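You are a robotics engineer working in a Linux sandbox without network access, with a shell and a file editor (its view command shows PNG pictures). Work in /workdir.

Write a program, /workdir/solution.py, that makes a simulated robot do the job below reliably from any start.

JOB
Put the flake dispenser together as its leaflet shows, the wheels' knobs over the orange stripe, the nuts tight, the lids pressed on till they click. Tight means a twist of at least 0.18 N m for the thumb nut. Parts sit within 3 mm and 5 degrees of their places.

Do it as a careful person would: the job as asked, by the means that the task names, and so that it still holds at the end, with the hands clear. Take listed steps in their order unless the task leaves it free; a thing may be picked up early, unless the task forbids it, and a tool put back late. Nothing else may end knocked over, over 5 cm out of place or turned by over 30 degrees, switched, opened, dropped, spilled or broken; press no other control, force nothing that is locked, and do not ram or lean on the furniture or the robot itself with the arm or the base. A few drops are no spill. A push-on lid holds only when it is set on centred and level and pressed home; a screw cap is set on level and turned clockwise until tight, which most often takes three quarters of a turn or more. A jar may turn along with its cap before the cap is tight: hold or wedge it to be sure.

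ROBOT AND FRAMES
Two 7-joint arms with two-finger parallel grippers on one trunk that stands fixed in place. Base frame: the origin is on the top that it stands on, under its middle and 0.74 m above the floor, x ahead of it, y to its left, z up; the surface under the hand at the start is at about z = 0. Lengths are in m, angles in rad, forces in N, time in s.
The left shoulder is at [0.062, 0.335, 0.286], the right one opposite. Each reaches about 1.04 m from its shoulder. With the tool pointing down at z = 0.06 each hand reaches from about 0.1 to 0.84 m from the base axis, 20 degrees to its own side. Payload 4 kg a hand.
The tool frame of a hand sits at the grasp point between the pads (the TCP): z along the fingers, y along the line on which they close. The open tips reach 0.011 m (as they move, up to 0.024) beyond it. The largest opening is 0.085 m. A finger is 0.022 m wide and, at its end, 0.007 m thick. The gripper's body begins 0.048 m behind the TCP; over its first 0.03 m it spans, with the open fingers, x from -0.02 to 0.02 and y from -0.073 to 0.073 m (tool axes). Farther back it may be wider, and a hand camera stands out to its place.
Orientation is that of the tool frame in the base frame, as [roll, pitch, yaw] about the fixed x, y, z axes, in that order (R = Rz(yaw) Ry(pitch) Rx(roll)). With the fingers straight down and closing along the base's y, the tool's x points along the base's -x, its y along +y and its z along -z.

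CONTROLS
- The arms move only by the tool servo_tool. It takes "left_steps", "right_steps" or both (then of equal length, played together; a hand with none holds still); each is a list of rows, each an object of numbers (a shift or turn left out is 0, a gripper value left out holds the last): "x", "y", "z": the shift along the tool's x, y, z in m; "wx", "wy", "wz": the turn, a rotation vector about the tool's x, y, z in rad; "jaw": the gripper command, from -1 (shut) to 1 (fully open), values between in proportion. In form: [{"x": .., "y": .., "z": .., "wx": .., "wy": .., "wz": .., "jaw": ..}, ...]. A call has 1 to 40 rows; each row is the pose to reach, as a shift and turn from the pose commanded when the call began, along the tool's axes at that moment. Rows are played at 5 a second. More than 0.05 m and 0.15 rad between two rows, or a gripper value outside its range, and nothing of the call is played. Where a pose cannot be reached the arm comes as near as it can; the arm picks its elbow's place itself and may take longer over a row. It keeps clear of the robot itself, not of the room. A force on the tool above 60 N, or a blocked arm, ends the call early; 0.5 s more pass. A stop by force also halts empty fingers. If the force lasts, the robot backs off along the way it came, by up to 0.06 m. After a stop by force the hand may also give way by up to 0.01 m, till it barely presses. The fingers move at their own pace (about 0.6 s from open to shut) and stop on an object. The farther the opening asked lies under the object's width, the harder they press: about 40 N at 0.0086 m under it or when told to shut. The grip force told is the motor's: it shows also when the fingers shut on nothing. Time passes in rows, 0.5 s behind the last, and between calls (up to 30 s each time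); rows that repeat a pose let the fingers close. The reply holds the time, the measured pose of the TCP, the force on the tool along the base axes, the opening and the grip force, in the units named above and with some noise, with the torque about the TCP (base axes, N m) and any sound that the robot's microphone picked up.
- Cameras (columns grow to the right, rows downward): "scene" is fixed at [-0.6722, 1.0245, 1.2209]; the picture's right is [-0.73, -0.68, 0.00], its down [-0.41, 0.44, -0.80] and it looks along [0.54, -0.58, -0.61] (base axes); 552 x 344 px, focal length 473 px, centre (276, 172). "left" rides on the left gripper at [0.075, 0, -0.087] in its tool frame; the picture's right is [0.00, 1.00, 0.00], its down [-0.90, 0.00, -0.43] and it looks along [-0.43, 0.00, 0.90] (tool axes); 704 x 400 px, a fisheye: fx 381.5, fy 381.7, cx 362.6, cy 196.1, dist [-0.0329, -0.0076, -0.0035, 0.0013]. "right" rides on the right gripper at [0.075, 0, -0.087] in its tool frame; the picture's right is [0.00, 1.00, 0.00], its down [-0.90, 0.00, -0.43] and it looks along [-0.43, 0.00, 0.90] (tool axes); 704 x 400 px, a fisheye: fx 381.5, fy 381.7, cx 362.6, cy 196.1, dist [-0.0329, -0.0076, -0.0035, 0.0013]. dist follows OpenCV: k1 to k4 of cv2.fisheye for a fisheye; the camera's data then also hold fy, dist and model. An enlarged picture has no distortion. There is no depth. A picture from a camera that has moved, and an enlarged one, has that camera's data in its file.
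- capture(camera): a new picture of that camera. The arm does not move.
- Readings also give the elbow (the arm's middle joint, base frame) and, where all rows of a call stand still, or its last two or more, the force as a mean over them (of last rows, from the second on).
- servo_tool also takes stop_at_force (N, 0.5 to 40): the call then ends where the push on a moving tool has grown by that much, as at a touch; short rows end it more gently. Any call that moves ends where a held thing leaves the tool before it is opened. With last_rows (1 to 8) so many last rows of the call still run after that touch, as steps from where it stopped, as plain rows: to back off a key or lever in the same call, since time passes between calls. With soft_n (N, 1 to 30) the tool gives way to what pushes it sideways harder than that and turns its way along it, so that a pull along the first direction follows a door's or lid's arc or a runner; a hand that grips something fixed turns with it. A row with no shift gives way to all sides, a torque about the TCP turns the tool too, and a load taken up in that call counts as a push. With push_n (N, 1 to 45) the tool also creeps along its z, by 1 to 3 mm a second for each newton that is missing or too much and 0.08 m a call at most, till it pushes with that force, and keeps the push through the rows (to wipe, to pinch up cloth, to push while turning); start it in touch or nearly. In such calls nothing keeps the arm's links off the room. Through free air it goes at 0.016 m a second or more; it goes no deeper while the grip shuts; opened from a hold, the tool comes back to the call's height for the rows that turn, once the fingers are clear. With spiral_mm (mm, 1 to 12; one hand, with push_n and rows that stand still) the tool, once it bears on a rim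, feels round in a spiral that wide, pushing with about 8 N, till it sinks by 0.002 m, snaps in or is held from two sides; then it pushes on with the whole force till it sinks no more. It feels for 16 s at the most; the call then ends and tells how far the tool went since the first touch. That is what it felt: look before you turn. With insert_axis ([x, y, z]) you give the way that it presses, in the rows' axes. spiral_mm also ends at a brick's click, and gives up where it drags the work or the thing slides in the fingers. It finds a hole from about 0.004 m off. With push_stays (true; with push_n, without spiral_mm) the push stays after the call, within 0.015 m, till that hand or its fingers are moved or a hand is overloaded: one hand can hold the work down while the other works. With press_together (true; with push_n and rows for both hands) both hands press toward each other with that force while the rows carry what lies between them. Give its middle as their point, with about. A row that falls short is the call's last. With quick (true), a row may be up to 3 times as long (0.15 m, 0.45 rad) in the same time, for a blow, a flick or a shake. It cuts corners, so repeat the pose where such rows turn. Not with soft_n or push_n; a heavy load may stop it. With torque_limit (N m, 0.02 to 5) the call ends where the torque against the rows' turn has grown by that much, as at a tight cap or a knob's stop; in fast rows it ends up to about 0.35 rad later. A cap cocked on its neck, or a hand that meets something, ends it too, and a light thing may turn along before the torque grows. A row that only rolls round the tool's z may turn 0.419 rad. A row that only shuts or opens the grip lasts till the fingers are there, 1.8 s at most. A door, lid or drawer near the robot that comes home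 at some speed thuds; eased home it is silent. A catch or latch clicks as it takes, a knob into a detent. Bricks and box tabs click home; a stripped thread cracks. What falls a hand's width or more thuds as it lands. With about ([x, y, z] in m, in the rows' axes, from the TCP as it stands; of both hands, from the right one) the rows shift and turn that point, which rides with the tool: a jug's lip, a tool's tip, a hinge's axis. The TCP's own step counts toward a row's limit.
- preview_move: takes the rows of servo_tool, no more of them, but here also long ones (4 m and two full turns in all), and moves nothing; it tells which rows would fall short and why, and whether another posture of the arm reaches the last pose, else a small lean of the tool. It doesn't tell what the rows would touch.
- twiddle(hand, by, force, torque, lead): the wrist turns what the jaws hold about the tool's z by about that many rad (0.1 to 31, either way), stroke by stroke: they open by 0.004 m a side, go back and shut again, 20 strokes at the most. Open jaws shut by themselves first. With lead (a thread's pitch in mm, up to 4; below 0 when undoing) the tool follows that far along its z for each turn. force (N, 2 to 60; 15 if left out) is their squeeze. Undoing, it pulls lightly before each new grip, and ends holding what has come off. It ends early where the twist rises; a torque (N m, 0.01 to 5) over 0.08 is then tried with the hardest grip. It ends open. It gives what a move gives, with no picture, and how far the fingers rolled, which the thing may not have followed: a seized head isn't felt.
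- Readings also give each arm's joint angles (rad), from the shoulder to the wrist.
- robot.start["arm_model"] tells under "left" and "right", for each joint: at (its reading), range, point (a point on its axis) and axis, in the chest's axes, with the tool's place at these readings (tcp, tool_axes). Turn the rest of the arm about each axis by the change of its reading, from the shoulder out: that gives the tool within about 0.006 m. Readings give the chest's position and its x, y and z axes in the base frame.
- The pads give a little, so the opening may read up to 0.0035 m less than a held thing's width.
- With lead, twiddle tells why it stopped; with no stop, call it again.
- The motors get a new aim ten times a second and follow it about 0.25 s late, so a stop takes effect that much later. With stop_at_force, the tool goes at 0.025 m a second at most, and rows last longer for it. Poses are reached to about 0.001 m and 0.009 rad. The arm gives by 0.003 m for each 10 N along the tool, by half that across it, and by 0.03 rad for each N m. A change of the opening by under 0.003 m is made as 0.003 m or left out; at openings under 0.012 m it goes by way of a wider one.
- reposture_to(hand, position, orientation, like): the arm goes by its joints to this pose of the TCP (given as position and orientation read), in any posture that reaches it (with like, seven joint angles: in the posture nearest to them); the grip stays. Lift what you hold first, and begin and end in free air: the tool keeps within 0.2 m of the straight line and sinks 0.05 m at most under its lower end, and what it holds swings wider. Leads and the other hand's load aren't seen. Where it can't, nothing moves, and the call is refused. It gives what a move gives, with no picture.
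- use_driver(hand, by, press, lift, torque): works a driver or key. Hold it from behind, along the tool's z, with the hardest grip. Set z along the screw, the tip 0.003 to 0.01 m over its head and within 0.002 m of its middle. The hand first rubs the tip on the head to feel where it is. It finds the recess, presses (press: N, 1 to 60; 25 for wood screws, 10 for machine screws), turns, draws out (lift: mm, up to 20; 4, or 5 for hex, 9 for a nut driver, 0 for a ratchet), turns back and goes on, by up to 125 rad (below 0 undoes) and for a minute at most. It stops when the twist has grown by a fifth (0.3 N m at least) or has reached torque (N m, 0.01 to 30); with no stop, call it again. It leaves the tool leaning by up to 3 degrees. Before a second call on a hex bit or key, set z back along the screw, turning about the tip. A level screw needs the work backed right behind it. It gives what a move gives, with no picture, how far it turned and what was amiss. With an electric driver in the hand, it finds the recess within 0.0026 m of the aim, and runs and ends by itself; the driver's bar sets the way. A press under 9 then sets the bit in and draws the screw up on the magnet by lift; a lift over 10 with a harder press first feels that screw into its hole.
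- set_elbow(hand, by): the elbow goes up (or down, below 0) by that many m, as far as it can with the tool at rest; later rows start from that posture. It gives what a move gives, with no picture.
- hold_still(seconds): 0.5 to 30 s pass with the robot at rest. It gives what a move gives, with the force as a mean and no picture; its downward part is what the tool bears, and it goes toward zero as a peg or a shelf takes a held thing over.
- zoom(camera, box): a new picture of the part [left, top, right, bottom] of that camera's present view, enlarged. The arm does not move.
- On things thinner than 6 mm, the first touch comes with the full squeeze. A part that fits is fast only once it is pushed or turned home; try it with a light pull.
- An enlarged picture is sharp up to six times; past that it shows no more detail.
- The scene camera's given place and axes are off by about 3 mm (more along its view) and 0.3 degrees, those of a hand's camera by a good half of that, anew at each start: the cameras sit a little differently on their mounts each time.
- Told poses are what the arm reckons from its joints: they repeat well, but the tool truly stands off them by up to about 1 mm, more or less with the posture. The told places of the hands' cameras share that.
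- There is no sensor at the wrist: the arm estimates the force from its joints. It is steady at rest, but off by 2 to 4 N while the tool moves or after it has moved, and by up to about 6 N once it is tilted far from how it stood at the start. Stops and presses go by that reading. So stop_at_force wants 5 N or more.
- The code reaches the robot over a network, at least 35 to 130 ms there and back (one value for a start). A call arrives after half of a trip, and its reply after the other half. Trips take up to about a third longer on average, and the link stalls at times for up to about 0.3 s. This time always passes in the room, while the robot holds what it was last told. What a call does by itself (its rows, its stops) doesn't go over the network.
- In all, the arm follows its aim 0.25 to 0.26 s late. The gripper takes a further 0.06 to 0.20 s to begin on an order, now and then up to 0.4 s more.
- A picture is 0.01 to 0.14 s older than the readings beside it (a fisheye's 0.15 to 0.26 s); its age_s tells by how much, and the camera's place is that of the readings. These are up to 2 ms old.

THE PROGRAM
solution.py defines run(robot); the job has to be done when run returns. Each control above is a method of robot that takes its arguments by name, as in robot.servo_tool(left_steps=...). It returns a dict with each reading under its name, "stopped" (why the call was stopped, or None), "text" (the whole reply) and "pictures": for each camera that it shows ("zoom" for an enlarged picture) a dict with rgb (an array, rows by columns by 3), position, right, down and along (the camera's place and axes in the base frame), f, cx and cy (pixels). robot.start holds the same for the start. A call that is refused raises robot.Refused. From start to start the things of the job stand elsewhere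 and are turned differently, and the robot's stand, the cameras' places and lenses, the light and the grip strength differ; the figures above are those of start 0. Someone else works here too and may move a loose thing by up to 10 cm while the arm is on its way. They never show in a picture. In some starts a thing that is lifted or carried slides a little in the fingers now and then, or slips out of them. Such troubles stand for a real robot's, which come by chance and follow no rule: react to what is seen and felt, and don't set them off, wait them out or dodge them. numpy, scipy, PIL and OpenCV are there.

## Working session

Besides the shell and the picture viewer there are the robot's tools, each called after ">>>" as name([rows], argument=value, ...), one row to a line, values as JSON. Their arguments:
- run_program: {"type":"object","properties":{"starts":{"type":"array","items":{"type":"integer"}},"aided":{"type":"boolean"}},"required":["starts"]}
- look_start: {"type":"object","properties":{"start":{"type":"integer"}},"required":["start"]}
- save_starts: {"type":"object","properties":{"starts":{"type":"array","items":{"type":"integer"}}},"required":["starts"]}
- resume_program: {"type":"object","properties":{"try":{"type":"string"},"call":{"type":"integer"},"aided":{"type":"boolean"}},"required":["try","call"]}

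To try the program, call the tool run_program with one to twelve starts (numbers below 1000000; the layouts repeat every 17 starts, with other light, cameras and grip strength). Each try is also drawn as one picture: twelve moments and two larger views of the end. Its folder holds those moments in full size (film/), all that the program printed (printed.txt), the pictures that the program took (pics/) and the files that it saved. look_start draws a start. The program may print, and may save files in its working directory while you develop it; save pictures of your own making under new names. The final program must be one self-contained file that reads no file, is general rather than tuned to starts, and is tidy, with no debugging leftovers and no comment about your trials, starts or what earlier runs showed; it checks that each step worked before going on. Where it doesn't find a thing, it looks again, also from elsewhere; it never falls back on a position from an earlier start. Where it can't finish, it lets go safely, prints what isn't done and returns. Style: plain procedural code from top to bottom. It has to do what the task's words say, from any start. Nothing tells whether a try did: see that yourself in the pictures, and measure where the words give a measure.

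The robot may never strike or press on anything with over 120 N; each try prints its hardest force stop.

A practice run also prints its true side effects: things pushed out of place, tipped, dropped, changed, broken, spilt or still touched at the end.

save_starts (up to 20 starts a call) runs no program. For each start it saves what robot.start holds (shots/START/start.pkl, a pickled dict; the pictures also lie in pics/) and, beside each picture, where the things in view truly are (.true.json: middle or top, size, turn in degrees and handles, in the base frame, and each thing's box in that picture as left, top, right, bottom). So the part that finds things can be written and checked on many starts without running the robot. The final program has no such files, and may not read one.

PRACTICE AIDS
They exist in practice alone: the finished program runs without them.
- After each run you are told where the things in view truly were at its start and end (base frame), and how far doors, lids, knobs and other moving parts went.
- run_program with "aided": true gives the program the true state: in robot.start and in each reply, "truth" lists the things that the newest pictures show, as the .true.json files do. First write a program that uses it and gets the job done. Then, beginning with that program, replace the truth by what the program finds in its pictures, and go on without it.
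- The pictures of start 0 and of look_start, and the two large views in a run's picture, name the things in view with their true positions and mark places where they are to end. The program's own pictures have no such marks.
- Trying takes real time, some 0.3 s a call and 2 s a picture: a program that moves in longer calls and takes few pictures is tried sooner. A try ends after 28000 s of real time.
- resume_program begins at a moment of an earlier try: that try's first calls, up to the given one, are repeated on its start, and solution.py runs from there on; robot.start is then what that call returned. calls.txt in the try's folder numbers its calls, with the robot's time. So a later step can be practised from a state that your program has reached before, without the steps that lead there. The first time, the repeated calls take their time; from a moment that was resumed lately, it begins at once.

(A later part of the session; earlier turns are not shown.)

```bash
cd /workdir && cat src/30_vision.py src/35_search.py
```

```text
# ---------------------------------------------------------------- fitting models to pictures

# How each colour differs from its surroundings, in brightness and in redness.
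CONTRAST = np.zeros((10, 2))
CONTRAST[[HAZE, WOOD, WHITE, BLACK, TEAL, ORANGE]] = [1, 0], [0.3, 1], [1, 0], [-1, 0], [0, -1], [0, 1]
# For the edges of each colour: the contrast at which one is half seen, and how much one counts.
FAINT = np.array([0.08, 0.04, 0.05, 0.08, 0.08] + 5 * [0.12])
WEIGHT = np.array([0.4, 0.25] + 8 * [1.0])
TAPS = np.linspace(-1, 1, 27)


def tones(rgb):
    """Log brightness and redness (below zero for teal) of every pixel."""
    rgb = rgb.astype(np.float32)
    total = rgb.sum(2) + 30
    return np.dstack([np.log(total), (2 * rgb[..., 0] - rgb[..., 1] - rgb[..., 2]) / total])


def camera_pose(picture):
    pose = np.eye(4)
    pose[:3] = np.column_stack([picture[key] for key in ("right", "down", "along", "position")])
    pose[:3, :3] = Rotation.from_matrix(pose[:3, :3]).as_matrix()
    return pose


def make_view(picture, correction, screens):
    """A pinhole picture with its camera's pose; screens are (model, pose) pairs in the way."""
    told = camera_pose(picture)
    layers = [cv2.GaussianBlur(tones(picture["rgb"]), (0, 0), 0.7)]
    for _ in range(3):
        layers.append(cv2.pyrDown(layers[-1]))
    return Record(told=told, camera=told @ correction, focal=picture["f"], layers=layers, screens=screens,
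                  centre=np.array([picture["cx"], picture["cy"]]) - 0.5, usual=np.median(layers[3], axis=(0, 1)),
                  size=np.array(picture["rgb"].shape[1::-1]))


def project(view, points):
    local = (points - view.camera[:3, 3]) @ view.camera[:3, :3]
    return local[..., :2] / np.maximum(local[..., 2:], 1e-3) * view.focal + view.centre


def in_sight(view, points, screens=()):
    """Which points lie in the picture with nothing in front of them."""
    pixels = project(view, points)
    seen = ((pixels > 4) & (pixels < view.size - 5)).all(1)
    for shape, pose in [*view.screens, *screens]:
        back = inverse(pose)
        eye = carry(back, view.camera[:3, 3])
        seen[seen] = first_hit(shape.solids, eye, carry(back, points[seen]) - eye) > 0.995
    return seen


def outline(shape, eye):
    """The edges seen from eye, all in the model's frame.

    Gives the points, their directions, their normals across the line of sight and their
    colours. On the silhouette the normals point outward, and clear material has the colour HAZE;
    other edges have the colour CLEAR or HOLE.
    """
    points, directions, owners = [shape.points], [shape.directions], [shape.owners]
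    for owner, solid in enumerate(shape.solids):
        toward = eye[:2] - solid[:2]
        if solid[6] and solid[7] != HOLE and np.hypot(*toward) > 1.5 * solid[3]:
            for side in (-1, 1):
                angle = np.arctan2(toward[1], toward[0]) + side * np.arccos(solid[3] / np.hypot(*toward))
                line = np.outer(spread(solid[5], shape.spacing), Z) + [np.cos(angle), np.sin(angle), 0]
                points.append(solid[:3] + line * solid[3:6])
                directions.append(np.tile(Z, (len(line), 1)))
                owners.append(np.full(len(line), owner))
    points, directions, owners = np.vstack(points), np.vstack(directions), np.concatenate(owners)
    rays = points - eye
    normals = np.cross(directions, unit(rays))
    seen = first_hit(shape.solids, eye, rays) > 1 - 0.3 * MM / np.linalg.norm(rays, axis=1)
    seen &= np.linalg.norm(normals, axis=1) > 0.3
    points, directions, owners, rays = points[seen], directions[seen], owners[seen], rays[seen]
    normals = unit(normals[seen])
    colours = shape.solids[owners, 7].astype(int)
    clear = colours == CLEAR
    free = np.zeros((2, len(rays)), bool)
    for row, beside in zip(free, (rays + 0.1 * MM * normals, rays - 0.1 * MM * normals)):
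        row[~clear] = np.isinf(first_hit(shape.solids, eye, beside[~clear]))
        if clear.any():
            row[clear] = np.isinf(first_hit(shape.solids, eye, beside[clear], passing=HOLE))
    normals[free[1]] *= -1
    rim = free[0] != free[1]
    first = np.where(np.abs(directions[:, 2:]) > 0.5, X, Z)
    slant = np.abs((normals * first).sum(1))
    rounding = shape.bevel * (slant + np.sqrt(np.abs(1 - slant ** 2)) - 1) * rim
    colours = np.where(clear, np.where(rim, HAZE, CLEAR), np.where(rim, colours, HOLE))
    return Record(points=points - rounding[:, None] * normals, directions=directions, normals=normals,
                  colours=colours, owners=owners)


def find_edges(shape, pose, view, reach, screens=()):
    """Looks for edges in the picture within reach of each edge of the model.

    Gives, for each edge point, the offsets along its normal and the strengths (0 to 1) of the
    picture's edges there; None if hardly any of the model is in sight.
    """
    eye = carry(inverse(pose), view.camera[:3, 3])
    edges = outline(shape, eye)
    seen = in_sight(view, carry(pose, edges.points), screens)
    if seen.sum() < 12:
        return None
    points, normals, colours = edges.points[seen], edges.normals[seen], edges.colours[seen]
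    pixel = np.median(np.linalg.norm(points - eye, axis=1)) / view.focal
    reach = max(reach, 4 * pixel)
    pitch = reach * (TAPS[1] - TAPS[0])
    level = int(np.clip(np.round(np.log2(1.3 * pitch / pixel)), 0, 3))
    across = points[:, None] + reach * TAPS[:, None] * normals[:, None]
    profile = 0
    for along in (-0.3, -0.1, 0.1, 0.3):
        places = across + along * min(shape.spacing, 4 * MM) * edges.directions[seen][:, None]
        pixels = (project(view, carry(pose, places)) / 2 ** level).astype(np.float32)
        profile = profile + cv2.remap(view.layers[level], pixels, None, cv2.INTER_CUBIC,
                                      borderMode=cv2.BORDER_REPLICATE) / 4
    drop = (profile[:, :-2] - profile[:, 2:]) * 1.5 * pixel * 2 ** level / pitch
    size = np.linalg.norm(drop, axis=2)
    expected = CONTRAST[colours]
    telling = expected.any(1)
    size[telling] = np.maximum((drop * expected[:, None]).sum(2), 0.2 * size)[telling]
    before, peak, after = size[:, :-2], size[:, 1:-1], size[:, 2:]
    fine = np.clip(0.5 * (after - before) / np.maximum(2 * peak - before - after, 1e-9), -0.5, 0.5)
    strength = ((peak > before) & (peak >= after)) * peak ** 2 / (peak ** 2 + FAINT[colours, None] ** 2)
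    return Record(points=points, normals=normals, colours=colours, owners=edges.owners[seen], pixel=pixel,
                  offsets=reach * TAPS[2:-2] + fine * pitch, strength=strength,
                  pull=strength * np.sqrt(peak / (peak.max(1, keepdims=True) + 1e-9)), weight=WEIGHT[colours])


def solve_edges(finds, slopes, widths, drift, freedom):
    """The step of the unknowns that lays most model edges on picture edges.

    slopes tell how the edge points move with the unknowns; widths are the shrinking
    tolerances; drift is how far the unknowns already are from their guess, and freedom how far
    they are expected to be at most.
    """
    offsets, pull = np.vstack([f.offsets for f in finds]), np.vstack([f.pull for f in finds])
    weight = np.concatenate([f.weight for f in finds])
    grain = np.concatenate([np.full(len(f.points), 0.6 * f.pixel) for f in finds])
    slopes = np.vstack(slopes)
    stiffness = 1 / np.asarray(freedom) ** 2
    step = np.zeros(len(stiffness))
    for width in widths:
        width = np.hypot(width, grain)
        miss = offsets - (slopes @ step)[:, None]
        belief = pull * np.exp(-0.5 * (miss / width[:, None]) ** 2)
        belief *= (0.2 * weight / width ** 2 / (belief.sum(1) + 0.2))[:, None]
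        system = slopes.T @ (slopes * belief.sum(1)[:, None]) + np.diag(stiffness)
        step += np.linalg.solve(system, slopes.T @ (belief * miss).sum(1) - stiffness * (drift + step))
    return step


def edge_slopes(find, frame):
    """How edge points move along their normals as the model shifts and turns in some frame.

    frame is the model's pose in that frame.
    """
    normals = find.normals @ frame[:3, :3].T
    return np.hstack([normals, np.cross(carry(frame, find.points), normals)])


def freedom(shifts, turns):
    """Six tolerances from mm and degrees; each may be one number or three."""
    return np.r_[np.ones(3) * shifts * MM, np.ones(3) * turns * DEG]


def agreement(finds):
    """The share of the models' edges that the pictures show where they should be."""
    total = hits = 0
    for find in finds:
        width = np.hypot(0.5 * MM, 0.9 * find.pixel)
        hits += find.weight @ (find.strength * np.exp(-0.5 * (find.offsets / width) ** 2)).max(1)
        total += find.weight.sum()
    return hits / (total + 3)


def fit(pieces, guess, views, loose, reach=6 * MM, screens=()):
    """Refines the pose of a rigid group of (model, pose in the group) pieces.

    Gives the pose and how well the pictures agree with it.
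    """
    pose = guess
    while True:
        placed = [(shape, pose @ place) for shape, place in pieces]
        finds, slopes = [], []
        for view, (index, (shape, place)) in product(views, enumerate(pieces)):
            others = [*screens, *placed[:index], *placed[index + 1:]]
            find = find_edges(shape, pose @ place, view, max(reach, 1.5 * MM), others)
            if find:
                finds.append(find)
                slopes.append(edge_slopes(find, place))
        if not finds or reach < 0.7 * MM:
            return pose, agreement(finds)
        widths = reach * np.geomspace(0.5, 0.2, 8)
        pose = nudged(pose, solve_edges(finds, slopes, widths, step_between(guess, pose), loose))
        reach /= 2


# ---------------------------------------------------------------- searching pictures for things

VOXEL = 3 * MM
HEADINGS = 8
TELLING_COLOURS = (WOOD, WHITE, BLACK, TEAL, ORANGE)


def colour_shares(tone, usual):
    """How much each tone looks like each of the telling colours, from 0 to 1."""
    light, red = tone[..., 0] - usual[0], tone[..., 1] - usual[1]
    teal, orange = np.clip((-red - 0.12) / 0.12, 0, 1), np.clip((red - 0.38) / 0.15, 0, 1)
    plain = 1 - teal - orange
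    return np.stack([np.clip((red - 0.1) / 0.1, 0, 1) * plain, np.clip((light - 0.1) / 0.25, 0, 1) * plain,
                     np.clip((0.15 - light) / 0.4, 0, 1) * plain, teal, orange], -1)


def overhead_clues(view):
    """Edges by heading and colours of a view, redrawn as if the camera looked straight down.

    Gives the layers, the last of which marks what is in sight, and their focal length.
    """
    eye, focal = view.camera[:3, 3], 130
    slants = (np.arange(-450, 450, dtype=np.float32) + 0.5) / (3 * focal)
    ground = eye + eye[2] * np.dstack([*np.meshgrid(slants, slants, indexing="ij"), -np.ones((900, 900))])
    level = int(np.clip(np.log2(view.focal / (3 * focal)), 0, 3))
    tone = cv2.remap(view.layers[level], (project(view, ground) / 2 ** level).astype(np.float32), None,
                     cv2.INTER_LINEAR, borderMode=cv2.BORDER_REPLICATE)
    seen = in_sight(view, ground[4::9, 4::9].reshape(-1, 3)).reshape(100, 100)
    seen = np.kron(ndimage.binary_erosion(seen), np.ones((3, 3), np.float32))
    along_x, along_y = (cv2.Sobel(tone, cv2.CV_32F, *order, scale=0.375) for order in ((0, 1), (1, 0)))
    energy = (along_x ** 2 + along_y ** 2).sum(2)
    doubled = np.arctan2(2 * (along_x * along_y).sum(2), (along_x ** 2 - along_y ** 2).sum(2))
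    strength = energy / (energy + 0.01) * (energy > 0.4 * cv2.dilate(energy, np.ones((3, 3))))
    layers = []
    for heading in range(HEADINGS):
        response = strength * np.clip(3 * np.cos(doubled - 2 * np.pi * heading / HEADINGS) - 1.6, 0, 1)
        layers.append(cv2.dilate(response, np.ones((3, 3))))
    layers += list(np.moveaxis(colour_shares(tone, view.usual), 2, 0))
    layers = [cv2.resize(layer, (300, 300), interpolation=cv2.INTER_AREA) * seen for layer in layers]
    return np.dstack([*layers, seen]), focal


def clue_volume(views, low, high):
    """For each voxel of a box, the mean of the clues that the views show there, from 0 to 255."""
    low = np.asarray(low, float)
    xs, ys, zs = (np.arange(low[axis], high[axis], VOXEL) for axis in range(3))
    maps = [(view.camera[:3, 3], *overhead_clues(view)) for view in views]
    clues = np.zeros((HEADINGS + len(TELLING_COLOURS), len(zs), len(xs), len(ys)), np.uint8)
    for level, z in enumerate(zs):
        total = np.zeros((len(xs), len(ys), len(clues) + 1), np.float32)
        for eye, layers, focal in maps:
            rows, columns = ((places - at) * focal / max(eye[2] - z, 0.01) + len(layers) / 2
                             for places, at in zip((xs, ys), eye))
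            (top, bottom), (left, right) = (np.searchsorted(line, (0, len(layers))) for line in (rows, columns))
            total[top:bottom, left:right] += layers[rows[top:bottom].astype(int)][:, columns[left:right].astype(int)]
        clues[:, level] = np.moveaxis(255 * total[..., :-1] / (total[..., -1:] + 0.3), 2, 0)
    return Record(low=low, clues=clues)


def coloured_patches(shape, eye):
    """Points of a model's telling colours that are seen from eye, and those colours."""
    targets = shape.skin[::max(1, len(shape.skin) // 150)]
    rays = 0.85 * targets + 0.15 * shape.middle - eye
    depth = first_hit(shape.solids, eye, rays)
    points = eye + (rays * np.minimum(depth, 9)[:, None])[np.isfinite(depth)]
    opaque = shape.solids[shape.solids[:, 7] > CLEAR]
    colours = opaque[np.abs(distances(opaque, points)).argmin(1), 7].astype(int)
    return points[colours >= WOOD], colours[colours >= WOOD]


def evenly(count, most):
    return np.unique(np.linspace(0, count - 1, min(count, most)).round().astype(int))


def propose(volume, kind, up, heights, most):
    """The likeliest poses, with their scores, of a thing whose direction up points upward.

    heights bounds where its lowest point may be.
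    """
    shape, tipped = SHAPES[kind], standing_on(up)
    edges = outline(shape, shape.middle + 0.5 * up)
    level = np.flatnonzero((np.abs(edges.directions @ up) < 0.45) & (edges.colours != CLEAR))
    inner = edges.colours[level] == HOLE
    chosen = np.r_[level[~inner][evenly((~inner).sum(), 36)], level[inner][evenly(inner.sum(), 12)]]
    patches, colours = coloured_patches(shape, shape.middle + 0.5 * up)
    tinted = [index for colour in set(colours) if kind != "hopper"
              for index in np.flatnonzero(colours == colour)[evenly((colours == colour).sum(), 20)]]
    points = np.vstack([edges.points[chosen], patches[tinted]]) - shape.middle
    below = -((shape.skin - shape.middle) @ up).min()
    _, levels, rows, columns = volume.clues.shape
    rises = np.round(points @ up / VOXEL).astype(int)
    first, last = np.round((np.array(heights) + below - volume.low[2]) / VOXEL).astype(int)
    first, last = max(first, 0), min(last + 1, levels)
    margin = int(np.linalg.norm(carry(tipped, points)[:, :2], axis=1).max() / VOXEL) + 2
    clues = np.pad(volume.clues, ((0, 0), (0, 0), (margin, margin), (margin, margin)))
    folds = KINDS[kind].folds if abs(up[2]) == 1 else 1
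    yaws = np.linspace(0, 2 * np.pi / max(folds, 1), int(3 * margin / folds) if folds else 1, endpoint=False)
    best = np.zeros((last - first, rows, columns), np.uint16)
    best_yaw = np.zeros(best.shape, np.float32)
    for yaw in yaws:
        facing = turn(Z * yaw) @ tipped
        across = carry(facing, edges.directions[chosen])
        headings = np.round(np.arctan2(across[:, 0], -across[:, 1]) * HEADINGS / np.pi).astype(int) % HEADINGS
        channels = np.r_[headings, HEADINGS + colours[tinted] - WOOD].astype(int)
        cells = np.round(carry(facing, points)[:, :2] / VOXEL).astype(int) + margin
        total = np.zeros_like(best)
        for channel, rise, (row, column) in zip(channels, rises, cells):
            if first + rise >= 0 and last + rise <= levels:
                total += clues[channel, first + rise:last + rise, row:row + rows, column:column + columns]
        np.putmask(best_yaw, total > best, yaw)
        np.maximum(best, total, out=best)
    flat, found = best.max(0), []
    for _ in range(most):
        row, column = np.unravel_index(flat.argmax(), flat.shape)
        height = best[:, row, column].argmax()
        place = shift(*volume.low + VOXEL * np.array([row, column, first + height]))
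        pose = place @ turn(Z * best_yaw[height, row, column]) @ tipped @ shift(*-shape.middle)
        found.append((flat[row, column] / 255 / len(points), pose))
        flat[max(row - 5, 0):row + 6, max(column - 5, 0):column + 6] = 0
    return found


def tints_at(view, points):
    columns, rows = project(view, points).round().astype(int).T
    return colour_shares(view.layers[0][rows, columns], view.usual)


def colour_agreement(shape, pose, views, screens):
    """The share of a model's coloured surface that has that colour in the pictures."""
    shares = [0.5]
    for view in views:
        points, colours = coloured_patches(shape, carry(inverse(pose), view.camera[:3, 3]))
        points = carry(pose, points)
        seen = in_sight(view, points, screens) & (colours > WHITE)
        tints = tints_at(view, points[seen])
        shares += list(tints[np.arange(len(tints)), colours[seen] - WOOD])
    return np.mean(shares) if len(shares) > 1 else 1.0


def wood_agreement(shape, pose, views, screens):
    """The share of a board's wooden holders of which the pictures show something."""
    shares = []
    for solid in shape.solids[shape.solids[:, 7] == WOOD]:
        points = carry(pose, solid[:3] + solid[3:6] * np.array(list(product((-0.9, 0, 0.9), (-0.9, 0, 0.9), (0, 1)))))
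        tints = [tints_at(view, points[in_sight(view, points, screens)])[:, 0] for view in views]
        shares.append(np.sort(np.concatenate([[0], *tints]))[-6:].mean())
    return np.mean(shares)


def share_in_sight(kind, pose, view, screens=()):
    skin = SHAPES[kind].skin
    return in_sight(view, carry(pose, skin[evenly(len(skin), 30)]), screens).mean()


def best_views(kind, pose, views, most=4):
    """The views that show most of a thing, and most closely."""
    worth = [share_in_sight(kind, pose, view) ** 2 / gap(view.camera, pose)[0] for view in views]
    return [views[index] for index in np.argsort(worth)[::-1][:most] if worth[index] > 0.3 * max(worth)]


def match(kind, guess, views, loose, reach, screens=()):
    """Fits a thing to the views, with its freedom along the room's axes. Gives its pose and a score from 0 to 1."""
    shape, place = SHAPES[kind], shift(*guess[:3, 3])
    facing = inverse(place) @ guess
    place, score = fit([(shape, facing)], place, views, loose, reach, screens)
    colouring = wood_agreement if "board" in kind else colour_agreement
    return place @ facing, score * (0.3 + 0.7 * colouring(shape, place @ facing, views, screens))


def levelled(kind, pose):
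    """The nearest pose in which a thing lies flat."""
    ups = np.vstack([carry(same, np.array(KINDS[kind].ups)) for same in symmetries(kind)])
    return pose @ inverse(standing_on(pose[2, :3], onto=ups[np.argmax(ups @ pose[2, :3])]))


def settle(kind, guess, views, reach=7 * MM, screens=()):
    """Fits a thing that lies about: flat, unless the views or its neighbours show it tilted.

    Gives its pose and score.
    """
    views, flat = best_views(kind, guess, views), freedom(8, [0.01, 0.01, 15])
    if kind in FURNISHINGS:
        return match(kind, guess, views, freedom(8, 1) if kind == "leaflet" else flat, reach, screens)
    pose, score = match(kind, guess, views, freedom(8, 15), reach, screens)
    if not KINDS[kind].folds:
        pose = pose @ turn(Z * np.arctan2(pose[2, 1], pose[2, 0]))
    if score > 0.3 and gap(pose, levelled(kind, pose))[1] < 20 * DEG:
        level, level_score = match(kind, levelled(kind, pose), views, flat, 3 * MM, screens)
        overlap = -min([clearance(shape.solids, carry(inverse(place) @ level, SHAPES[kind].skin)).min()
                        for shape, place in screens], default=0)
        if level_score > score - 0.04 * (overlap < 1.5 * MM):
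            return level, level_score
    return pose, score


def settle_closely(kind, guess, views, screens):
    """Settles a thing from several tilts and keeps the best, for things that look much the same from all."""
    middle = shift(*carry(guess, SHAPES[kind].middle))
    fits = [settle(kind, middle @ turn(axis * 17 * DEG) @ inverse(middle) @ guess, views, screens=screens)
            for axis in (0 * X, X, Y, -X, -Y)]
    return max(fits, key=lambda found: found[1] + 0.03 * (gap(found[0], levelled(kind, found[0]))[1] < 0.01))
```

```bash
cd /workdir && cat src/40_motion.py src/50_routes.py
```

```text
# ---------------------------------------------------------------- arms and cameras

HANDS = ("left", "right")
DOWN = np.diag([-1.0, 1, -1, 1])
OPEN = 85 * MM
ROW_KEYS = ("x", "y", "z", "wx", "wy", "wz")
rig = Record()


def other(hand):
    return HANDS[hand == "left"]


def call(control, **arguments):
    """Runs one control of the robot and keeps its readings."""
    reply = getattr(rig.robot, control)(**arguments)
    rig.readings.update(reply)
    return reply


def tool_pose(hand):
    pose = shift(*rig.readings[hand + "_position"])
    pose[:3, :3] = Rotation.from_euler("xyz", rig.readings[hand + "_orientation"]).as_matrix()
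    return pose


def joints(hand):
    """The joint angles, counted for either arm as for the left one."""
    return rig.arms[hand].senses * rig.readings[hand + "_joint angles"]


def opening(hand):
    return rig.readings[hand + "_grip_width"]


def set_up_rig(robot):
    rig.robot, rig.readings, rig.arms = robot, dict(robot.start), {}
    for hand, side in zip(HANDS, (1, -1)):
        told, lens = robot.start["arm_model"][hand], robot.start["pictures"][hand]
        chain = np.array([*told["point"][1::2], told["tcp"]])
        shoulder = np.r_[told["point"][0][:2], chain[0, 2]] + robot.start["chest position"]
        rig.arms[hand] = Record(
            side=side, shoulder=shoulder, links=np.linalg.norm(np.diff(chain, axis=0), axis=1),
            limits=np.array(told["range"]), senses=np.resize([-np.sign(told["axis"][0][2]), 1], 7),
            parking=shift(*shoulder + [0.15, 0.21 * side, 0]) @ turn(Z * np.pi) @ DOWN,
            lens=lens, mount=inverse(tool_pose(hand)) @ camera_pose(lens), correction=np.eye(4),
            aim=tool_pose(hand), held=None, hold=None, width=None, slipped=False)


def forward(hand, angles):
    """The tool's pose at these joint angles, leaving out the small offsets between the links."""
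    arm = rig.arms[hand]
    pose = shift(*arm.shoulder) @ turn(-Z * angles[0])
    for bend, length, roll in zip(angles[1::2], arm.links, angles[2::2]):
        pose = pose @ turn(Y * bend) @ shift(z=length) @ turn(Z * roll)
    return pose @ turn(Z * np.pi)


def posture(hand, poses):
    """The joint angles, with the elbow up, that come nearest to one pose or to each of many."""
    upper, lower, last = rig.arms[hand].links
    x, y, z = np.moveaxis(poses[..., :3, 3] - last * poses[..., :3, 2] - rig.arms[hand].shoulder, -1, 0)
    heading = np.arctan2(y, x)
    elbow = np.arccos(np.clip((x * x + y * y + z * z - upper ** 2 - lower ** 2) / (2 * upper * lower), -1, 1))
    shoulder = np.arctan2(np.hypot(x, y), z) - np.arctan2(lower * np.sin(elbow), upper + lower * np.cos(elbow))
    slope = shoulder + elbow
    along = np.stack([np.cos(heading) * np.sin(slope), np.sin(heading) * np.sin(slope), np.cos(slope)], -1)
    across = np.stack([-np.sin(heading), np.cos(heading), 0 * heading], -1)
    wrist = np.stack([np.cross(across, along), across, along], -2) @ poses[..., :3, :3]
    way = np.where(wrist[..., 0, 2] < -0.6 * np.abs(wrist[..., 1, 2]), -1, 1)
    return np.stack([-heading, shoulder, 0 * elbow, elbow, np.arctan2(way * wrist[..., 1, 2], way * wrist[..., 0, 2]),
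                     way * np.arccos(np.clip(wrist[..., 2, 2], -1, 1)),
                     np.arctan2(-way * wrist[..., 2, 1], way * wrist[..., 2, 0])], -1)


def slack(hand, angles):
    """How far the joints are from the ends of their ranges; 1 is the least that will do."""
    low, high = rig.arms[hand].limits.T
    return np.minimum((angles - low) / [0.9, 0.2, 0.3, 0.25, 0.3, 0.08, 0.3],
                      (high - angles) / [0.9, 0.2, 0.3, 0.04, 0.3, 0.08, 0.3]).min(-1)


def reachable(hand, pose):
    return slack(hand, posture(hand, pose)) > 0.5


def move(hand, *goals, width=None, stride=40 * MM, rest=0, **options):
    """Goes through the goals in straight lines. Gives why the arm was stopped, or None."""
    arm = rig.arms[hand]
    path = [arm.aim]
    for goal in goals:
        start, step = path[-1], step_between(path[-1], goal)
        count = int(max(np.linalg.norm(step[:3]) / stride, np.linalg.norm(step[3:]) / 0.14)) + 1
        path += [nudged(start, step * (index + 1) / count) for index in range(count)]
    path = path[1:] + path[-1:] * rest
    jaw = {} if width is None else {"jaw": float(np.clip(2 * width / OPEN - 1, -1, 1))}
    for first in range(0, len(path), 22):
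        poses = path[first:first + 22]
        rows = [dict(zip(ROW_KEYS, step_between(arm.aim, pose).tolist()), **jaw) for pose in poses]
        stopped = call("servo_tool", **{hand + "_steps": rows}, **options)["stopped"]
        distance, angle = gap(poses[-1], tool_pose(hand))
        if stopped or distance > 8 * MM or angle > 0.05:
            arm.aim = tool_pose(hand)
            arm.slipped |= any(word in (stopped or "") for word in ("slip", "left the", "leav"))
            return stopped or "fell short"
        arm.aim = poses[-1]
    return None


def reposture(hand, pose):
    """Goes to a pose by the joints, into the elbow-up posture. Tells whether it did."""
    try:
        stopped = call("reposture_to", hand=hand, position=pose[:3, 3].tolist(),
                       orientation=Rotation.from_matrix(pose[:3, :3]).as_euler("xyz").tolist(),
                       like=(rig.arms[hand].senses * posture(hand, pose)).tolist())["stopped"]
    except rig.robot.Refused:
        return False
    rig.arms[hand].aim = tool_pose(hand) if stopped else pose
    return not stopped


def photograph(hand, points=None):
    """An enlarged view, from a hand's camera, of some points or of the middle of its picture."""
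    arm = rig.arms[hand]
    height, width = arm.lens["rgb"].shape[:2]
    centre, half = np.array([arm.lens["cx"], arm.lens["cy"]]), height / 2
    if points is not None:
        local = carry(inverse(tool_pose(hand) @ arm.mount), points)
        angles = np.arctan2(np.linalg.norm(local[:, :2], axis=1, keepdims=True), local[:, 2:])
        pixels = np.clip(centre + arm.lens["f"] * angles * unit(local[:, :2]), 0, [width, height])
        centre = (pixels.min(0) + pixels.max(0)) / 2
        half = np.clip(np.ptp(pixels, axis=0).max() / 2 + 15, 55, half)
    centre = np.clip(centre, half, [width - half, height - half])
    box = np.round(np.r_[centre - half, centre + half]).astype(int).tolist()
    picture = call("zoom", camera=hand, box=box)["pictures"]["zoom"]
    screens = [(gripper(opening(each)), tool_pose(each)) for each in HANDS]
    screens += [(SHAPES[rig.arms[each].held], tool_pose(each) @ rig.arms[each].hold)
                for each in HANDS if rig.arms[each].held]
    view = make_view(picture, arm.correction, screens + [(robot_stand(), np.eye(4))])
    view.hand = hand
    return view


def viewpoint(hand, eye, yaw, lean):
    """The tool pose that puts a hand's camera at eye."""
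    facing = turn(Z * yaw) @ DOWN @ turn(Y * lean)
    return shift(*eye) @ facing @ shift(*-rig.arms[hand].mount[:3, 3])


# ---------------------------------------------------------------- moving without touching anything

AMPLE = 40 * MM
world = Record(things=[], table=0.0, empty_spots=[])


@dataclass(eq=False)
class Thing:
    """Something on the table. Once it is built in, seat is its place in the frame of the dispenser's base."""
    kind: str
    pose: np.ndarray
    seat: np.ndarray = None


def things_of(kind):
    return [thing for thing in world.things if thing.kind == kind]


def skin_of(thing):
    return carry(thing.pose, SHAPES[thing.kind].skin)


def robot_stand():
    """The arms' columns and the foot of the mast between them."""
    solids = [block(BLACK, 200, 110, 0, 125, x=-20), drum(BLACK, 60, 0, 300, x=-10)]
    for x, y, z in (arm.shoulder / MM for arm in rig.arms.values()):
        solids += [drum(WHITE, 98, 0, z + 50, x, y), block(BLACK, 98, 98, -10, 0, x, y)]
    return Record(solids=np.array(solids))


def obstacles(hand, *spared):
    """What a hand must keep off: the table, the walls, the shelf overhead, the robot and the things."""
    table = world.table / MM
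    wall = max([skin_of(thing)[:, 0].max() / MM + 20 for thing in things_of("leaflet")], default=650)
    room = [block(GREY, 4000, 4000, table - 500, table), block(GREY, 1000, 4000, 0, 2000, x=wall + 500),
            block(GREY, 1000, 4000, table + 690, 2000, x=900),
            *[block(GREY, 4000, 1000, 0, 2000, y=1260 * side) for side in SIDES]]
    clouds = [skin_of(thing) for thing in world.things if thing not in spared]
    idle = carry(rig.arms[other(hand)].parking, gripper(OPEN).skin)
    points = np.vstack([idle, *clouds])
    return Record(solids=np.vstack([room, robot_stand().solids]), points=points[points[:, 2] > world.table + 2 * MM])


def space_round(shape, pose, scene, ample=AMPLE):
    """How far a body stays from the obstacles, up to what is ample."""
    local = carry(inverse(pose), scene.points)
    for axis in range(3):
        line = shape.skin[:, axis]
        local = local[(local[:, axis] > line.min() - ample) & (local[:, axis] < line.max() + ample)]
    return min(clearance(shape.solids, local).min(initial=ample),
               distances(scene.solids, carry(pose, shape.skin)).min())


def space_for(hand, pose, scene):
    """How far a hand at this pose, and what it holds, stay from the obstacles."""
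    arm = rig.arms[hand]
    space = space_round(gripper(opening(hand)), pose, scene)
    return min(space, space_round(SHAPES[arm.held], pose @ arm.hold, scene)) if arm.held else space


def sweep(hand, start, goal):
    """Closely spaced poses after start up to goal, along which the joints turn evenly."""
    first, last = posture(hand, start), posture(hand, goal)
    count = int(max(gap(start, goal)[0] / 0.03, np.linalg.norm(last - first) / 0.12)) + 1
    shares = np.arange(1, count) / count
    poses = [forward(hand, first + share * (last - first)) for share in shares]
    for pose, share in zip(poses, shares):
        pose[2, 3] = start[2, 3] + share * (goal[2, 3] - start[2, 3])
    return poses + [goal]


def arch_over(hand, poses, scene):
    """Lifts a row of poses over the obstacles. Gives the least space along it and the path."""
    heights = []
    for pose in poses:
        tried = []
        for lift in np.arange(0, 0.3, 0.015):
            tried.append(space_for(hand, raised(pose, lift), scene) if reachable(hand, raised(pose, lift)) else -1)
            if tried[-1] > 0.7 * AMPLE:
                break
        heights.append(pose[2, 3] + 0.015 * np.argmax(np.round(tried, 3)))
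    heights = np.minimum(np.maximum.accumulate(heights), np.maximum.accumulate(heights[::-1])[::-1])
    path = [raised(pose, height - pose[2, 3]) for pose, height in zip(poses, heights)]
    path = [raised(pose, max(pose[2, 3], neighbour[2, 3]) - pose[2, 3])
            for pair in zip(path, path[1:]) for pose, neighbour in (pair, pair[::-1])]
    path = [pose for pose, before in zip(path, [poses[0]] + path) if max(gap(before, pose)) > 1e-4]
    space = min([space_for(hand, pose, scene) if reachable(hand, pose) else -1 for pose in path], default=AMPLE)
    return space, path + poses[-1:]


def route(hand, goal):
    """A path to the goal, direct or round a corner, that touches nothing; None if there is none."""
    start, scene = rig.arms[hand].aim, obstacles(hand)
    enough = min(10 * MM, 0.8 * space_for(hand, start, scene), 0.8 * space_for(hand, goal, scene))
    corners = [shift(0.13 * np.cos(angle), 0.13 * np.sin(angle)) @ end
               for end in (goal, start) for angle in np.arange(8) * 45 * DEG]
    corners.sort(key=lambda corner: gap(start, corner)[0] + gap(corner, goal)[0])
    for corner in [start, *corners] if space_for(hand, goal, scene) > 0 else []:
        if corner is start or reachable(hand, corner):
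            space, path = arch_over(hand, [start, *sweep(hand, start, corner), *sweep(hand, corner, goal)], scene)
            if space >= max(enough, 0):
                return path
    return None


def park(hand):
    """Takes a hand out of the way. Tells whether it is there."""
    arm = rig.arms[hand]
    return gap(arm.aim, arm.parking)[0] < 0.01 or follow(hand, route(hand, arm.parking))


def follow(hand, path):
    if path is None or move(hand, *path):
        return False
    if abs(joints(hand)[2]) > 0.5:
        call("set_elbow", hand=hand, by=0.15)
    return True


def travel(hand, goal):
    """Takes a hand to a pose in free air, with the other one out of the way. Tells whether it did."""
    return park(other(hand)) and follow(hand, route(hand, goal))


def withdraw(hand):
    """Draws a hand straight back toward its shoulder and parks it, wherever it is."""
    arm = rig.arms[hand]
    outward = (arm.aim[:3, 3] - arm.shoulder) * [1, 1, 0]
    back = shift(*0.26 * unit(outward) - outward) @ arm.aim
    move(hand, raised(back, arm.parking[2, 3] - back[2, 3]))
    return reposture(hand, arm.parking)
```

```bash
cd /workdir && cat src/60_looking.py src/70_plan.py
```

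```text
# ---------------------------------------------------------------- knowing where the things are

# From where the left camera surveys the table: x, y, z, and the hand's yaw and lean in degrees.
SURVEY = [(0.27, 0.52, 0.41, 90, 20), (0.27, 0.32, 0.41, 90, 20), (0.27, 0.12, 0.41, 90, 20),
          (0.20, 0.02, 0.39, 30, 5), (0.33, 0.12, 0.36, 100, 5), (0.45, -0.02, 0.38, 185, 5),
          (0.45, 0.12, 0.41, 90, 20), (0.45, 0.32, 0.41, 90, 20), (0.45, 0.52, 0.41, 90, 20)]
TABLE_CORNERS = (0.05, -0.68), (0.72, 0.68)
SEEN = 0.3


def assembly():
    """The base and the parts that are built in."""
    return things_of("base") + [thing for thing in world.things if thing.seat is not None]


def loose_parts(*kinds):
    return [thing for thing in world.things
            if thing.seat is None and thing.kind in (kinds or KINDS) and thing.kind not in FURNISHINGS]


def forget(*things):
    world.things = [thing for thing in world.things if thing not in things]


def missing(kind):
    return KINDS[kind].count - len(things_of(kind)) - sum(arm.held == kind for arm in rig.arms.values())


def screens_near(point, *spared):
    """The things that may hide something at this point from a camera above."""
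    return [(SHAPES[thing.kind], thing.pose) for thing in world.things
            if thing not in spared and np.linalg.norm(thing.pose[:2, 3] - point[:2]) < SHAPES[thing.kind].radius + 0.1]


def calibrate(views):
    """Corrects how the cameras sit on the hands, by the fingers, the base and the boards in the views."""
    marks = [thing for thing in world.things if thing.kind in ("base", "hopper board", "pillar board")]
    guesses, pads = [thing.pose for thing in marks], open_pads()
    loose = np.r_[np.tile(freedom(3, 0.2), 2), np.tile(freedom(20, [0.05, 0.05, 5]), len(marks))]
    drift = np.zeros((2 + len(marks), 6))
    for reach in np.array([10, 7, 5, 3.5, 2.5, 1.5, 1]) * MM:
        finds, slopes = [], []
        for view in views:
            fingers = (pads, view.told @ inverse(rig.arms[view.hand].mount), Record(**{**vars(view), "screens": []}))
            for index, sight in enumerate([fingers, *[(SHAPES[thing.kind], thing.pose, view) for thing in marks]]):
                find = find_edges(*sight, reach)
                if find:
                    slope = np.zeros((len(find.points), *drift.shape))
                    slope[:, HANDS.index(view.hand)] = -edge_slopes(find, inverse(view.camera) @ sight[1])
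                    if sight is not fingers:
                        slope[:, 1 + index] = edge_slopes(find, np.eye(4))
                    finds.append(find)
                    slopes.append(slope.reshape(len(slope), -1))
        drift += solve_edges(finds, slopes, reach * np.geomspace(0.5, 0.2, 8), drift.ravel(), loose).reshape(-1, 6)
        for hand, step in zip(HANDS, drift):
            rig.arms[hand].correction = nudged(np.eye(4), step)
        for thing, guess, step in zip(marks, guesses, drift[2:]):
            thing.pose = nudged(guess, step)
        for view in views:
            view.camera = view.told @ rig.arms[view.hand].correction


def can_rest(kind, pose):
    """Whether a thing at this pose would lie on something, and not inside anything."""
    skin, cores = carry(pose, SHAPES[kind].skin), carry(pose, SHAPES[kind].solids[:, :3])
    spaces = [skin[:, 2].min() - world.table]
    if distances(robot_stand().solids, cores * [1, 1, 0]).min() < 5 * MM:
        return False
    for thing in world.things:
        solids, back = SHAPES[thing.kind].solids, inverse(thing.pose)
        holder = (thing.kind in (*FURNISHINGS, "catcher") or thing.seat is not None) \
            and kind not in (*FURNISHINGS, thing.kind)
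        if not holder and distances(solids, carry(back, cores)).min() < 0:
            return False
        spaces.append(clearance(solids, carry(back, skin)).min())
    return abs(min(spaces)) < (4 if kind not in FURNISHINGS else 25) * MM


def explain(volume, thing):
    """Wipes the clues that a known thing accounts for, unless other things may lie on it."""
    if thing.kind not in ("base", "hopper board", "pillar board") and thing.seat is None:
        cells = np.round((skin_of(thing) - volume.low) / VOXEL).astype(np.int32)
        ground = np.zeros(volume.clues.shape[2:], np.uint8)
        cv2.fillConvexPoly(ground, cv2.convexHull(cells[:, 1::-1]), 1)
        volume.clues[:, :, ground > 0] = 0


def search(views, corners, kinds, heights, leaning=False):
    """Adds the missing things of these kinds that the views show between two corners of the table.

    heights bounds how far above the table they may rest.
    """
    heights = world.table + np.array(heights)
    volume = clue_volume(views, [*corners[0], heights[0] - VOXEL], [*corners[1], heights[1] + 0.13])
    for thing in world.things:
        explain(volume, thing)
    for kind in filter(missing, kinds):
        most = 2 if kind in FURNISHINGS else missing(kind) + 3
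        guesses = [guess for up in KINDS[kind].ups for _, guess in propose(volume, kind, up, heights, most)]
        if "board" in kind:
            guesses = [guess @ turn(Z * quarter * 90 * DEG) for guess in guesses for quarter in range(4)]
        elif leaning and kind not in FURNISHINGS:
            others = [found for up in leaning_ups(kind) for found in propose(volume, kind, up, heights, most)]
            guesses += [guess for _, guess in sorted(others, key=lambda found: -found[0])[:15]]
        fits = [settle(kind, guess, views, screens=screens_near(guess[:3, 3])) for guess in guesses]
        fits.sort(key=lambda found: -found[1])
        if kind == "nut" or leaning and kind not in FURNISHINGS:
            fits[:most] = [settle_closely(kind, pose, views, screens_near(pose[:3, 3])) for pose, _ in fits[:most]]
        for pose, score in sorted(fits, key=lambda found: -found[1]):
            ruled_out = sum(kind == tried and gap(pose, spot)[0] < 0.015 for tried, spot in world.empty_spots) > 1
            if missing(kind) and score > SEEN and len(best_views(kind, pose, views)) > 1 \
                    and can_rest(kind, pose) and not ruled_out:
                world.things.append(Thing(kind, pose))
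                explain(volume, world.things[-1])


def survey():
    """Views of the whole table."""
    views = []
    for hand, (x, y, z, yaw, lean) in product(HANDS, SURVEY):
        side = rig.arms[hand].side
        if travel(hand, viewpoint(hand, (x, side * y, z), side * yaw * DEG, lean * DEG)):
            views.append(photograph(hand))
    return views


def take_stock(views):
    """Finds the table, the furnishings and the parts in the first survey, and calibrates the cameras."""
    search(views, TABLE_CORNERS, FURNISHINGS, (-0.02, 0.01))
    calibrate(views)
    world.table = np.median([thing.pose[2, 3] for thing in world.things if thing.kind != "leaflet"] or [0])
    search(views, TABLE_CORNERS, KINDS, (-MM, 24 * MM))


def look_round(point, radius, height, hand=None):
    """Views from three sides of what lies round a point, if possible with this hand's camera."""
    tours = []
    for each, yaw in product(HANDS, np.arange(12) * 30 * DEG):
        facing = shift(*point) @ turn(Z * yaw)
        poses = np.array([viewpoint(each, carry(facing, height * np.array(eye)), yaw, lean * DEG)
                          for *eye, lean in ((0.05, 0.33, 1, 18), (-0.42, 0, 0.95, 0), (0.05, -0.33, 1, 18))])
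        angles = posture(each, poses)
        if slack(each, angles).min() > 1:
            effort = np.linalg.norm(angles[1] - posture(each, rig.arms[each].aim)) + abs(angles[1, 6])
            tours.append((effort + 5 * (each != hand), each, poses))
    for _, each, poses in sorted(tours, key=lambda tour: tour[0]):
        scene = obstacles(each)
        if all(space_for(each, pose, scene) > 12 * MM for pose in poses):
            around = point + radius * np.array([X, Y, -X, -Y])
            return [photograph(each, around) for pose in poses if travel(each, pose)]
    return look_round(point, radius, height + 0.04, hand) if point[2] + height < 0.45 else []


def review(views):
    """Updates the loose parts and boards that the views show. Gives the parts that are gone, now forgotten."""
    gone = []
    for thing in things_of("hopper board") + things_of("pillar board") + loose_parts():
        screens = screens_near(thing.pose[:3, 3], thing)
        showing = [view for view in views if share_in_sight(thing.kind, thing.pose, view, screens) > 0.5]
        if len(showing) >= min(2, max(len(views), 1)):
            pose, score = settle(thing.kind, thing.pose, showing, 5 * MM, screens)
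            if score < SEEN and thing.kind not in FURNISHINGS:
                gone.append(thing)
            elif score > SEEN and len(showing) > 1:
                thing.pose = pose
    forget(*gone)
    world.empty_spots += [(thing.kind, thing.pose) for thing in gone]
    return gone


def find_near(point):
    """Looks for the missing things round a point of the table."""
    views = look_round(np.r_[point[:2], world.table], 0.2, 0.38)
    near = [skin_of(thing)[:, 2].max() for thing in world.things
            if thing.kind != "leaflet" and np.linalg.norm(thing.pose[:2, 3] - point[:2]) < 0.15]
    if views:
        search(views, (point[:2] - 0.18, point[:2] + 0.18), KINDS, (-MM, max(near + [0.02]) - world.table), True)


def find_anywhere():
    """Looks over the whole table again."""
    views = survey()
    review(views)
    search(views, TABLE_CORNERS, KINDS, (-MM, 24 * MM), True)


def shift_assembly(parts, change):
    for part in parts:
        part.pose = change @ part.pose


def track_assembly(views):
    """Refines where the dispenser stands. Tells whether the views show it about where it was."""
    parts = assembly()
    before = parts[0].pose
    pieces = [(SHAPES[part.kind], inverse(before) @ part.pose) for part in parts]
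    pose, score = fit(pieces, before, views, freedom([4, 4, 0.02], [0.005, 0.005, 2]))
    if score > SEEN:
        shift_assembly(parts, pose @ inverse(before))
    return score > SEEN


def find_assembly():
    """Finds the dispenser after it has been moved. Tells whether it did."""
    base, *parts = assembly()
    views = look_round(base.pose[:3, 3], 0.2, 0.4)
    forget(base, *parts)
    search(views, (base.pose[:2, 3] - 0.28, base.pose[:2, 3] + 0.28), ["base"], (-MM, MM))
    found = things_of("base")
    forget(*found)
    world.things += [base, *parts]
    if found:
        shift_assembly([base, *parts], found[0].pose @ inverse(base.pose))
    return track_assembly(views)


# ---------------------------------------------------------------- choosing how to take a part

# Where each kind may be gripped: x and z of the middle between the pads and the width there, in mm,
# and the angle in degrees from the model's y to the line on which the pads close.
GRIPS = {
    "catcher": [(x, 3, 55, 0) for x in (0, -25, 25, -50, 50)],
    "pillar": [(0, z, 22, 0) for z in (20, 0, -20)],
    "plate": [(x, 2.5, 56, 0) for x in (0, -25, 25, -50, 50)],
    "nut": [(0, 4, 28, 0)],
    "chute": [(0, z, 52, angle) for z in (22, 9) for angle in (0, 90)],
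    "wheel": [(0, -35, 31, 0), (0, 6, 35, 0)],
    "hopper": [(0, z, 59, 0) for z in (28, 0)],
    "lid": [(0, 9, 22, 0), (0, -2, 60, 0)],
}
# How far off that middle the pads may sit, how far their tips reach past it (mm), and the cost of that.
BITES = [(0, 14, 0), (0, 9, 0.4), (0, 5, 1.5), (6, 7, 1.8), (-6, 7, 1.8)]
RELEASE = 9 * MM


@lru_cache(maxsize=None)
def grasps_of(kind):
    """All ways to hold a kind: the tool's poses in the model's frame, the widths and the costs."""
    found = []
    for (rank, (x, z, width, angle)), (aside, bite, cost), pitch in product(
            enumerate(GRIPS[kind]), BITES, np.arange(24) * 15 * DEG):
        pose = (shift(x * MM, 0, z * MM) @ turn(Z * angle * DEG) @ DOWN @ turn(Y * pitch)
                @ shift(aside * MM, 0, bite * MM - fingertip(width * MM)))
        if distances(gripper((width + 4) * MM).solids, carry(inverse(pose), SHAPES[kind].skin)).min() > 1.2 * MM:
            found.append((pose, width * MM, cost + 0.5 * rank))
    return [np.array(column) for column in zip(*found)]


def awkwardness(hand, poses, most_tilt):
    """The cost of tool poses by their tilt and by the arm's posture; inf where they will not do."""
    tilt, angles = np.arccos(np.clip(-poses[..., 2, 2], -1, 1)), posture(hand, poses)
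    spare = slack(hand, angles)
    cost = (6 * (tilt / most_tilt) ** 2 + 3 * tilt + 0.05 * angles[..., 6] ** 2 + 1 / np.maximum(spare, 1)
            + 3 * (angles[..., 5] < 0.35))
    return np.where((spare > 1) & (tilt < most_tilt) & (np.abs(angles[..., 5]) > 0.2), cost, np.inf)


def way_in(hand, pose, spreads, width, scene, closed_scene, lift):
    """The best way for open jaws along the tool's z to a pose, from which closed ones go straight up.

    Gives its cost (inf if there is none), the pose where it begins and the opening to use.
    """
    best = Record(cost=np.inf)
    closed = space_round(gripper(width), pose, closed_scene, 10 * MM)
    if closed < MM or not reachable(hand, raised(pose, lift)):
        return best
    closed = min(closed, *[space_round(gripper(width), raised(pose, share * lift), closed_scene, 10 * MM)
                           for share in (0.3, 1)])
    for spread_by in spreads:
        jaws, space, start = min(width + spread_by, OPEN), closed, None
        for back in np.array([0, 15, 35, 55, 72, 90]) * MM:
            here = space_round(gripper(jaws), pose @ shift(z=-back), scene, 10 * MM)
            if here < (MM if back < 0.04 else space) or not reachable(hand, pose @ shift(z=-back)):
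                break
            space, start = min(space, here), pose @ shift(z=-back)
        if space >= MM and start is not None and gap(start, pose)[0] > 0.03:
            cost = (3 * MM / space) ** 2 + 0.02 / gap(start, pose)[0] + 8 * MM / spread_by
            if cost < best.cost:
                best = Record(cost=cost, start=start, jaws=jaws, pose=pose)
    return best


def plan_transfer(thing, targets, depth, most_tilt):
    """Chooses a hand, a grasp and one of the targets, to which the thing is lowered from depth above.

    most_tilt bounds the tool's tilt at the target. Gives None if nothing fits.
    """
    holds, widths, costs = grasps_of(thing.kind)
    poses = [ends[None] @ holds[:, None] for ends in (thing.pose @ symmetries(thing.kind), targets)]
    guessed = [np.array([awkwardness(hand, end, tilt) for hand in HANDS])
               for end, tilt in zip(poses, (80 * DEG, most_tilt))]
    checked = [np.full(cost.shape, np.inf) for cost in guessed]
    scenes = [(obstacles(hand), obstacles(hand, thing)) for hand in HANDS]
    ways = {}
    for doubt in 1 + 0.015 * np.arange(3000):
        hopes = [np.minimum(guess + doubt, check) for guess, check in zip(guessed, checked)]
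        totals = costs + hopes[0].min(2) + hopes[1].min(2)
        if np.isinf(totals.min()):
            break
        arm, grasp = np.unravel_index(totals.argmin(), totals.shape)
        choices = [(end, arm, grasp, hopes[end][arm, grasp].argmin()) for end in (0, 1)]
        if all(choice in ways for choice in choices):
            return Record(hand=HANDS[arm], width=widths[grasp], hold=inverse(holds[grasp]), cost=totals.min(),
                          source=ways[choices[0]], target=ways[choices[1]])
        end, *index = next(choice for choice in choices if choice not in ways)
        way = way_in(HANDS[arm], poses[end][grasp, index[2]], [RELEASE] if end else [20 * MM, 8 * MM], widths[grasp],
                     scenes[arm][end], scenes[arm][1], depth + 0.03 if end else 0.1)
        ways[(end, *index)] = way
        checked[end][tuple(index)] = guessed[end][tuple(index)] + way.cost
        guessed[end][tuple(index)] = np.inf
    return None


def free_spots(thing):
    """Some places on the bare table, among the furnishings, with room for a thing."""
    clouds = [skin_of(each)[::5, :2] for each in world.things if each.kind in FURNISHINGS]
    region = cv2.convexHull(np.vstack([*clouds, *[arm.shoulder[:2] for arm in rig.arms.values()]]).astype(np.float32))
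    grid = np.array([(x, y, world.table) for x in np.arange(0.16, 0.56, 0.02) for y in np.arange(-0.5, 0.5, 0.02)
                     if cv2.pointPolygonTest(region, (x, y), True) > 0])
    space = np.min([clearance(SHAPES[each.kind].solids, carry(inverse(each.pose), grid))
                    for each in world.things if each is not thing], axis=0)
    space = np.minimum(space, clearance(robot_stand().solids, grid) - 0.06)
    spots = []
    for index in np.argsort(-space):
        if space[index] > min(SHAPES[thing.kind].radius, 0.03) + 0.01 \
                and all(np.linalg.norm(grid[index] - spot) > 0.07 for spot in spots):
            spots.append(grid[index])
    return spots[:8]


def resting_poses(thing, ups):
    """Poses in which a thing could be put down clear of the others, with one of these directions up."""
    shape, scene = SHAPES[thing.kind], obstacles(HANDS[0], thing)
    scene.solids = robot_stand().solids
    poses = [raised(shift(*spot), -(shape.skin @ up).min()) @ turn(Z * yaw) @ standing_on(up)
             for spot, up, yaw in product(free_spots(thing), ups, np.arange(12) * 30 * DEG)]
    return np.array([pose for pose in poses if space_round(shape, pose, scene) > 20 * MM]).reshape(-1, 4, 4)
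```

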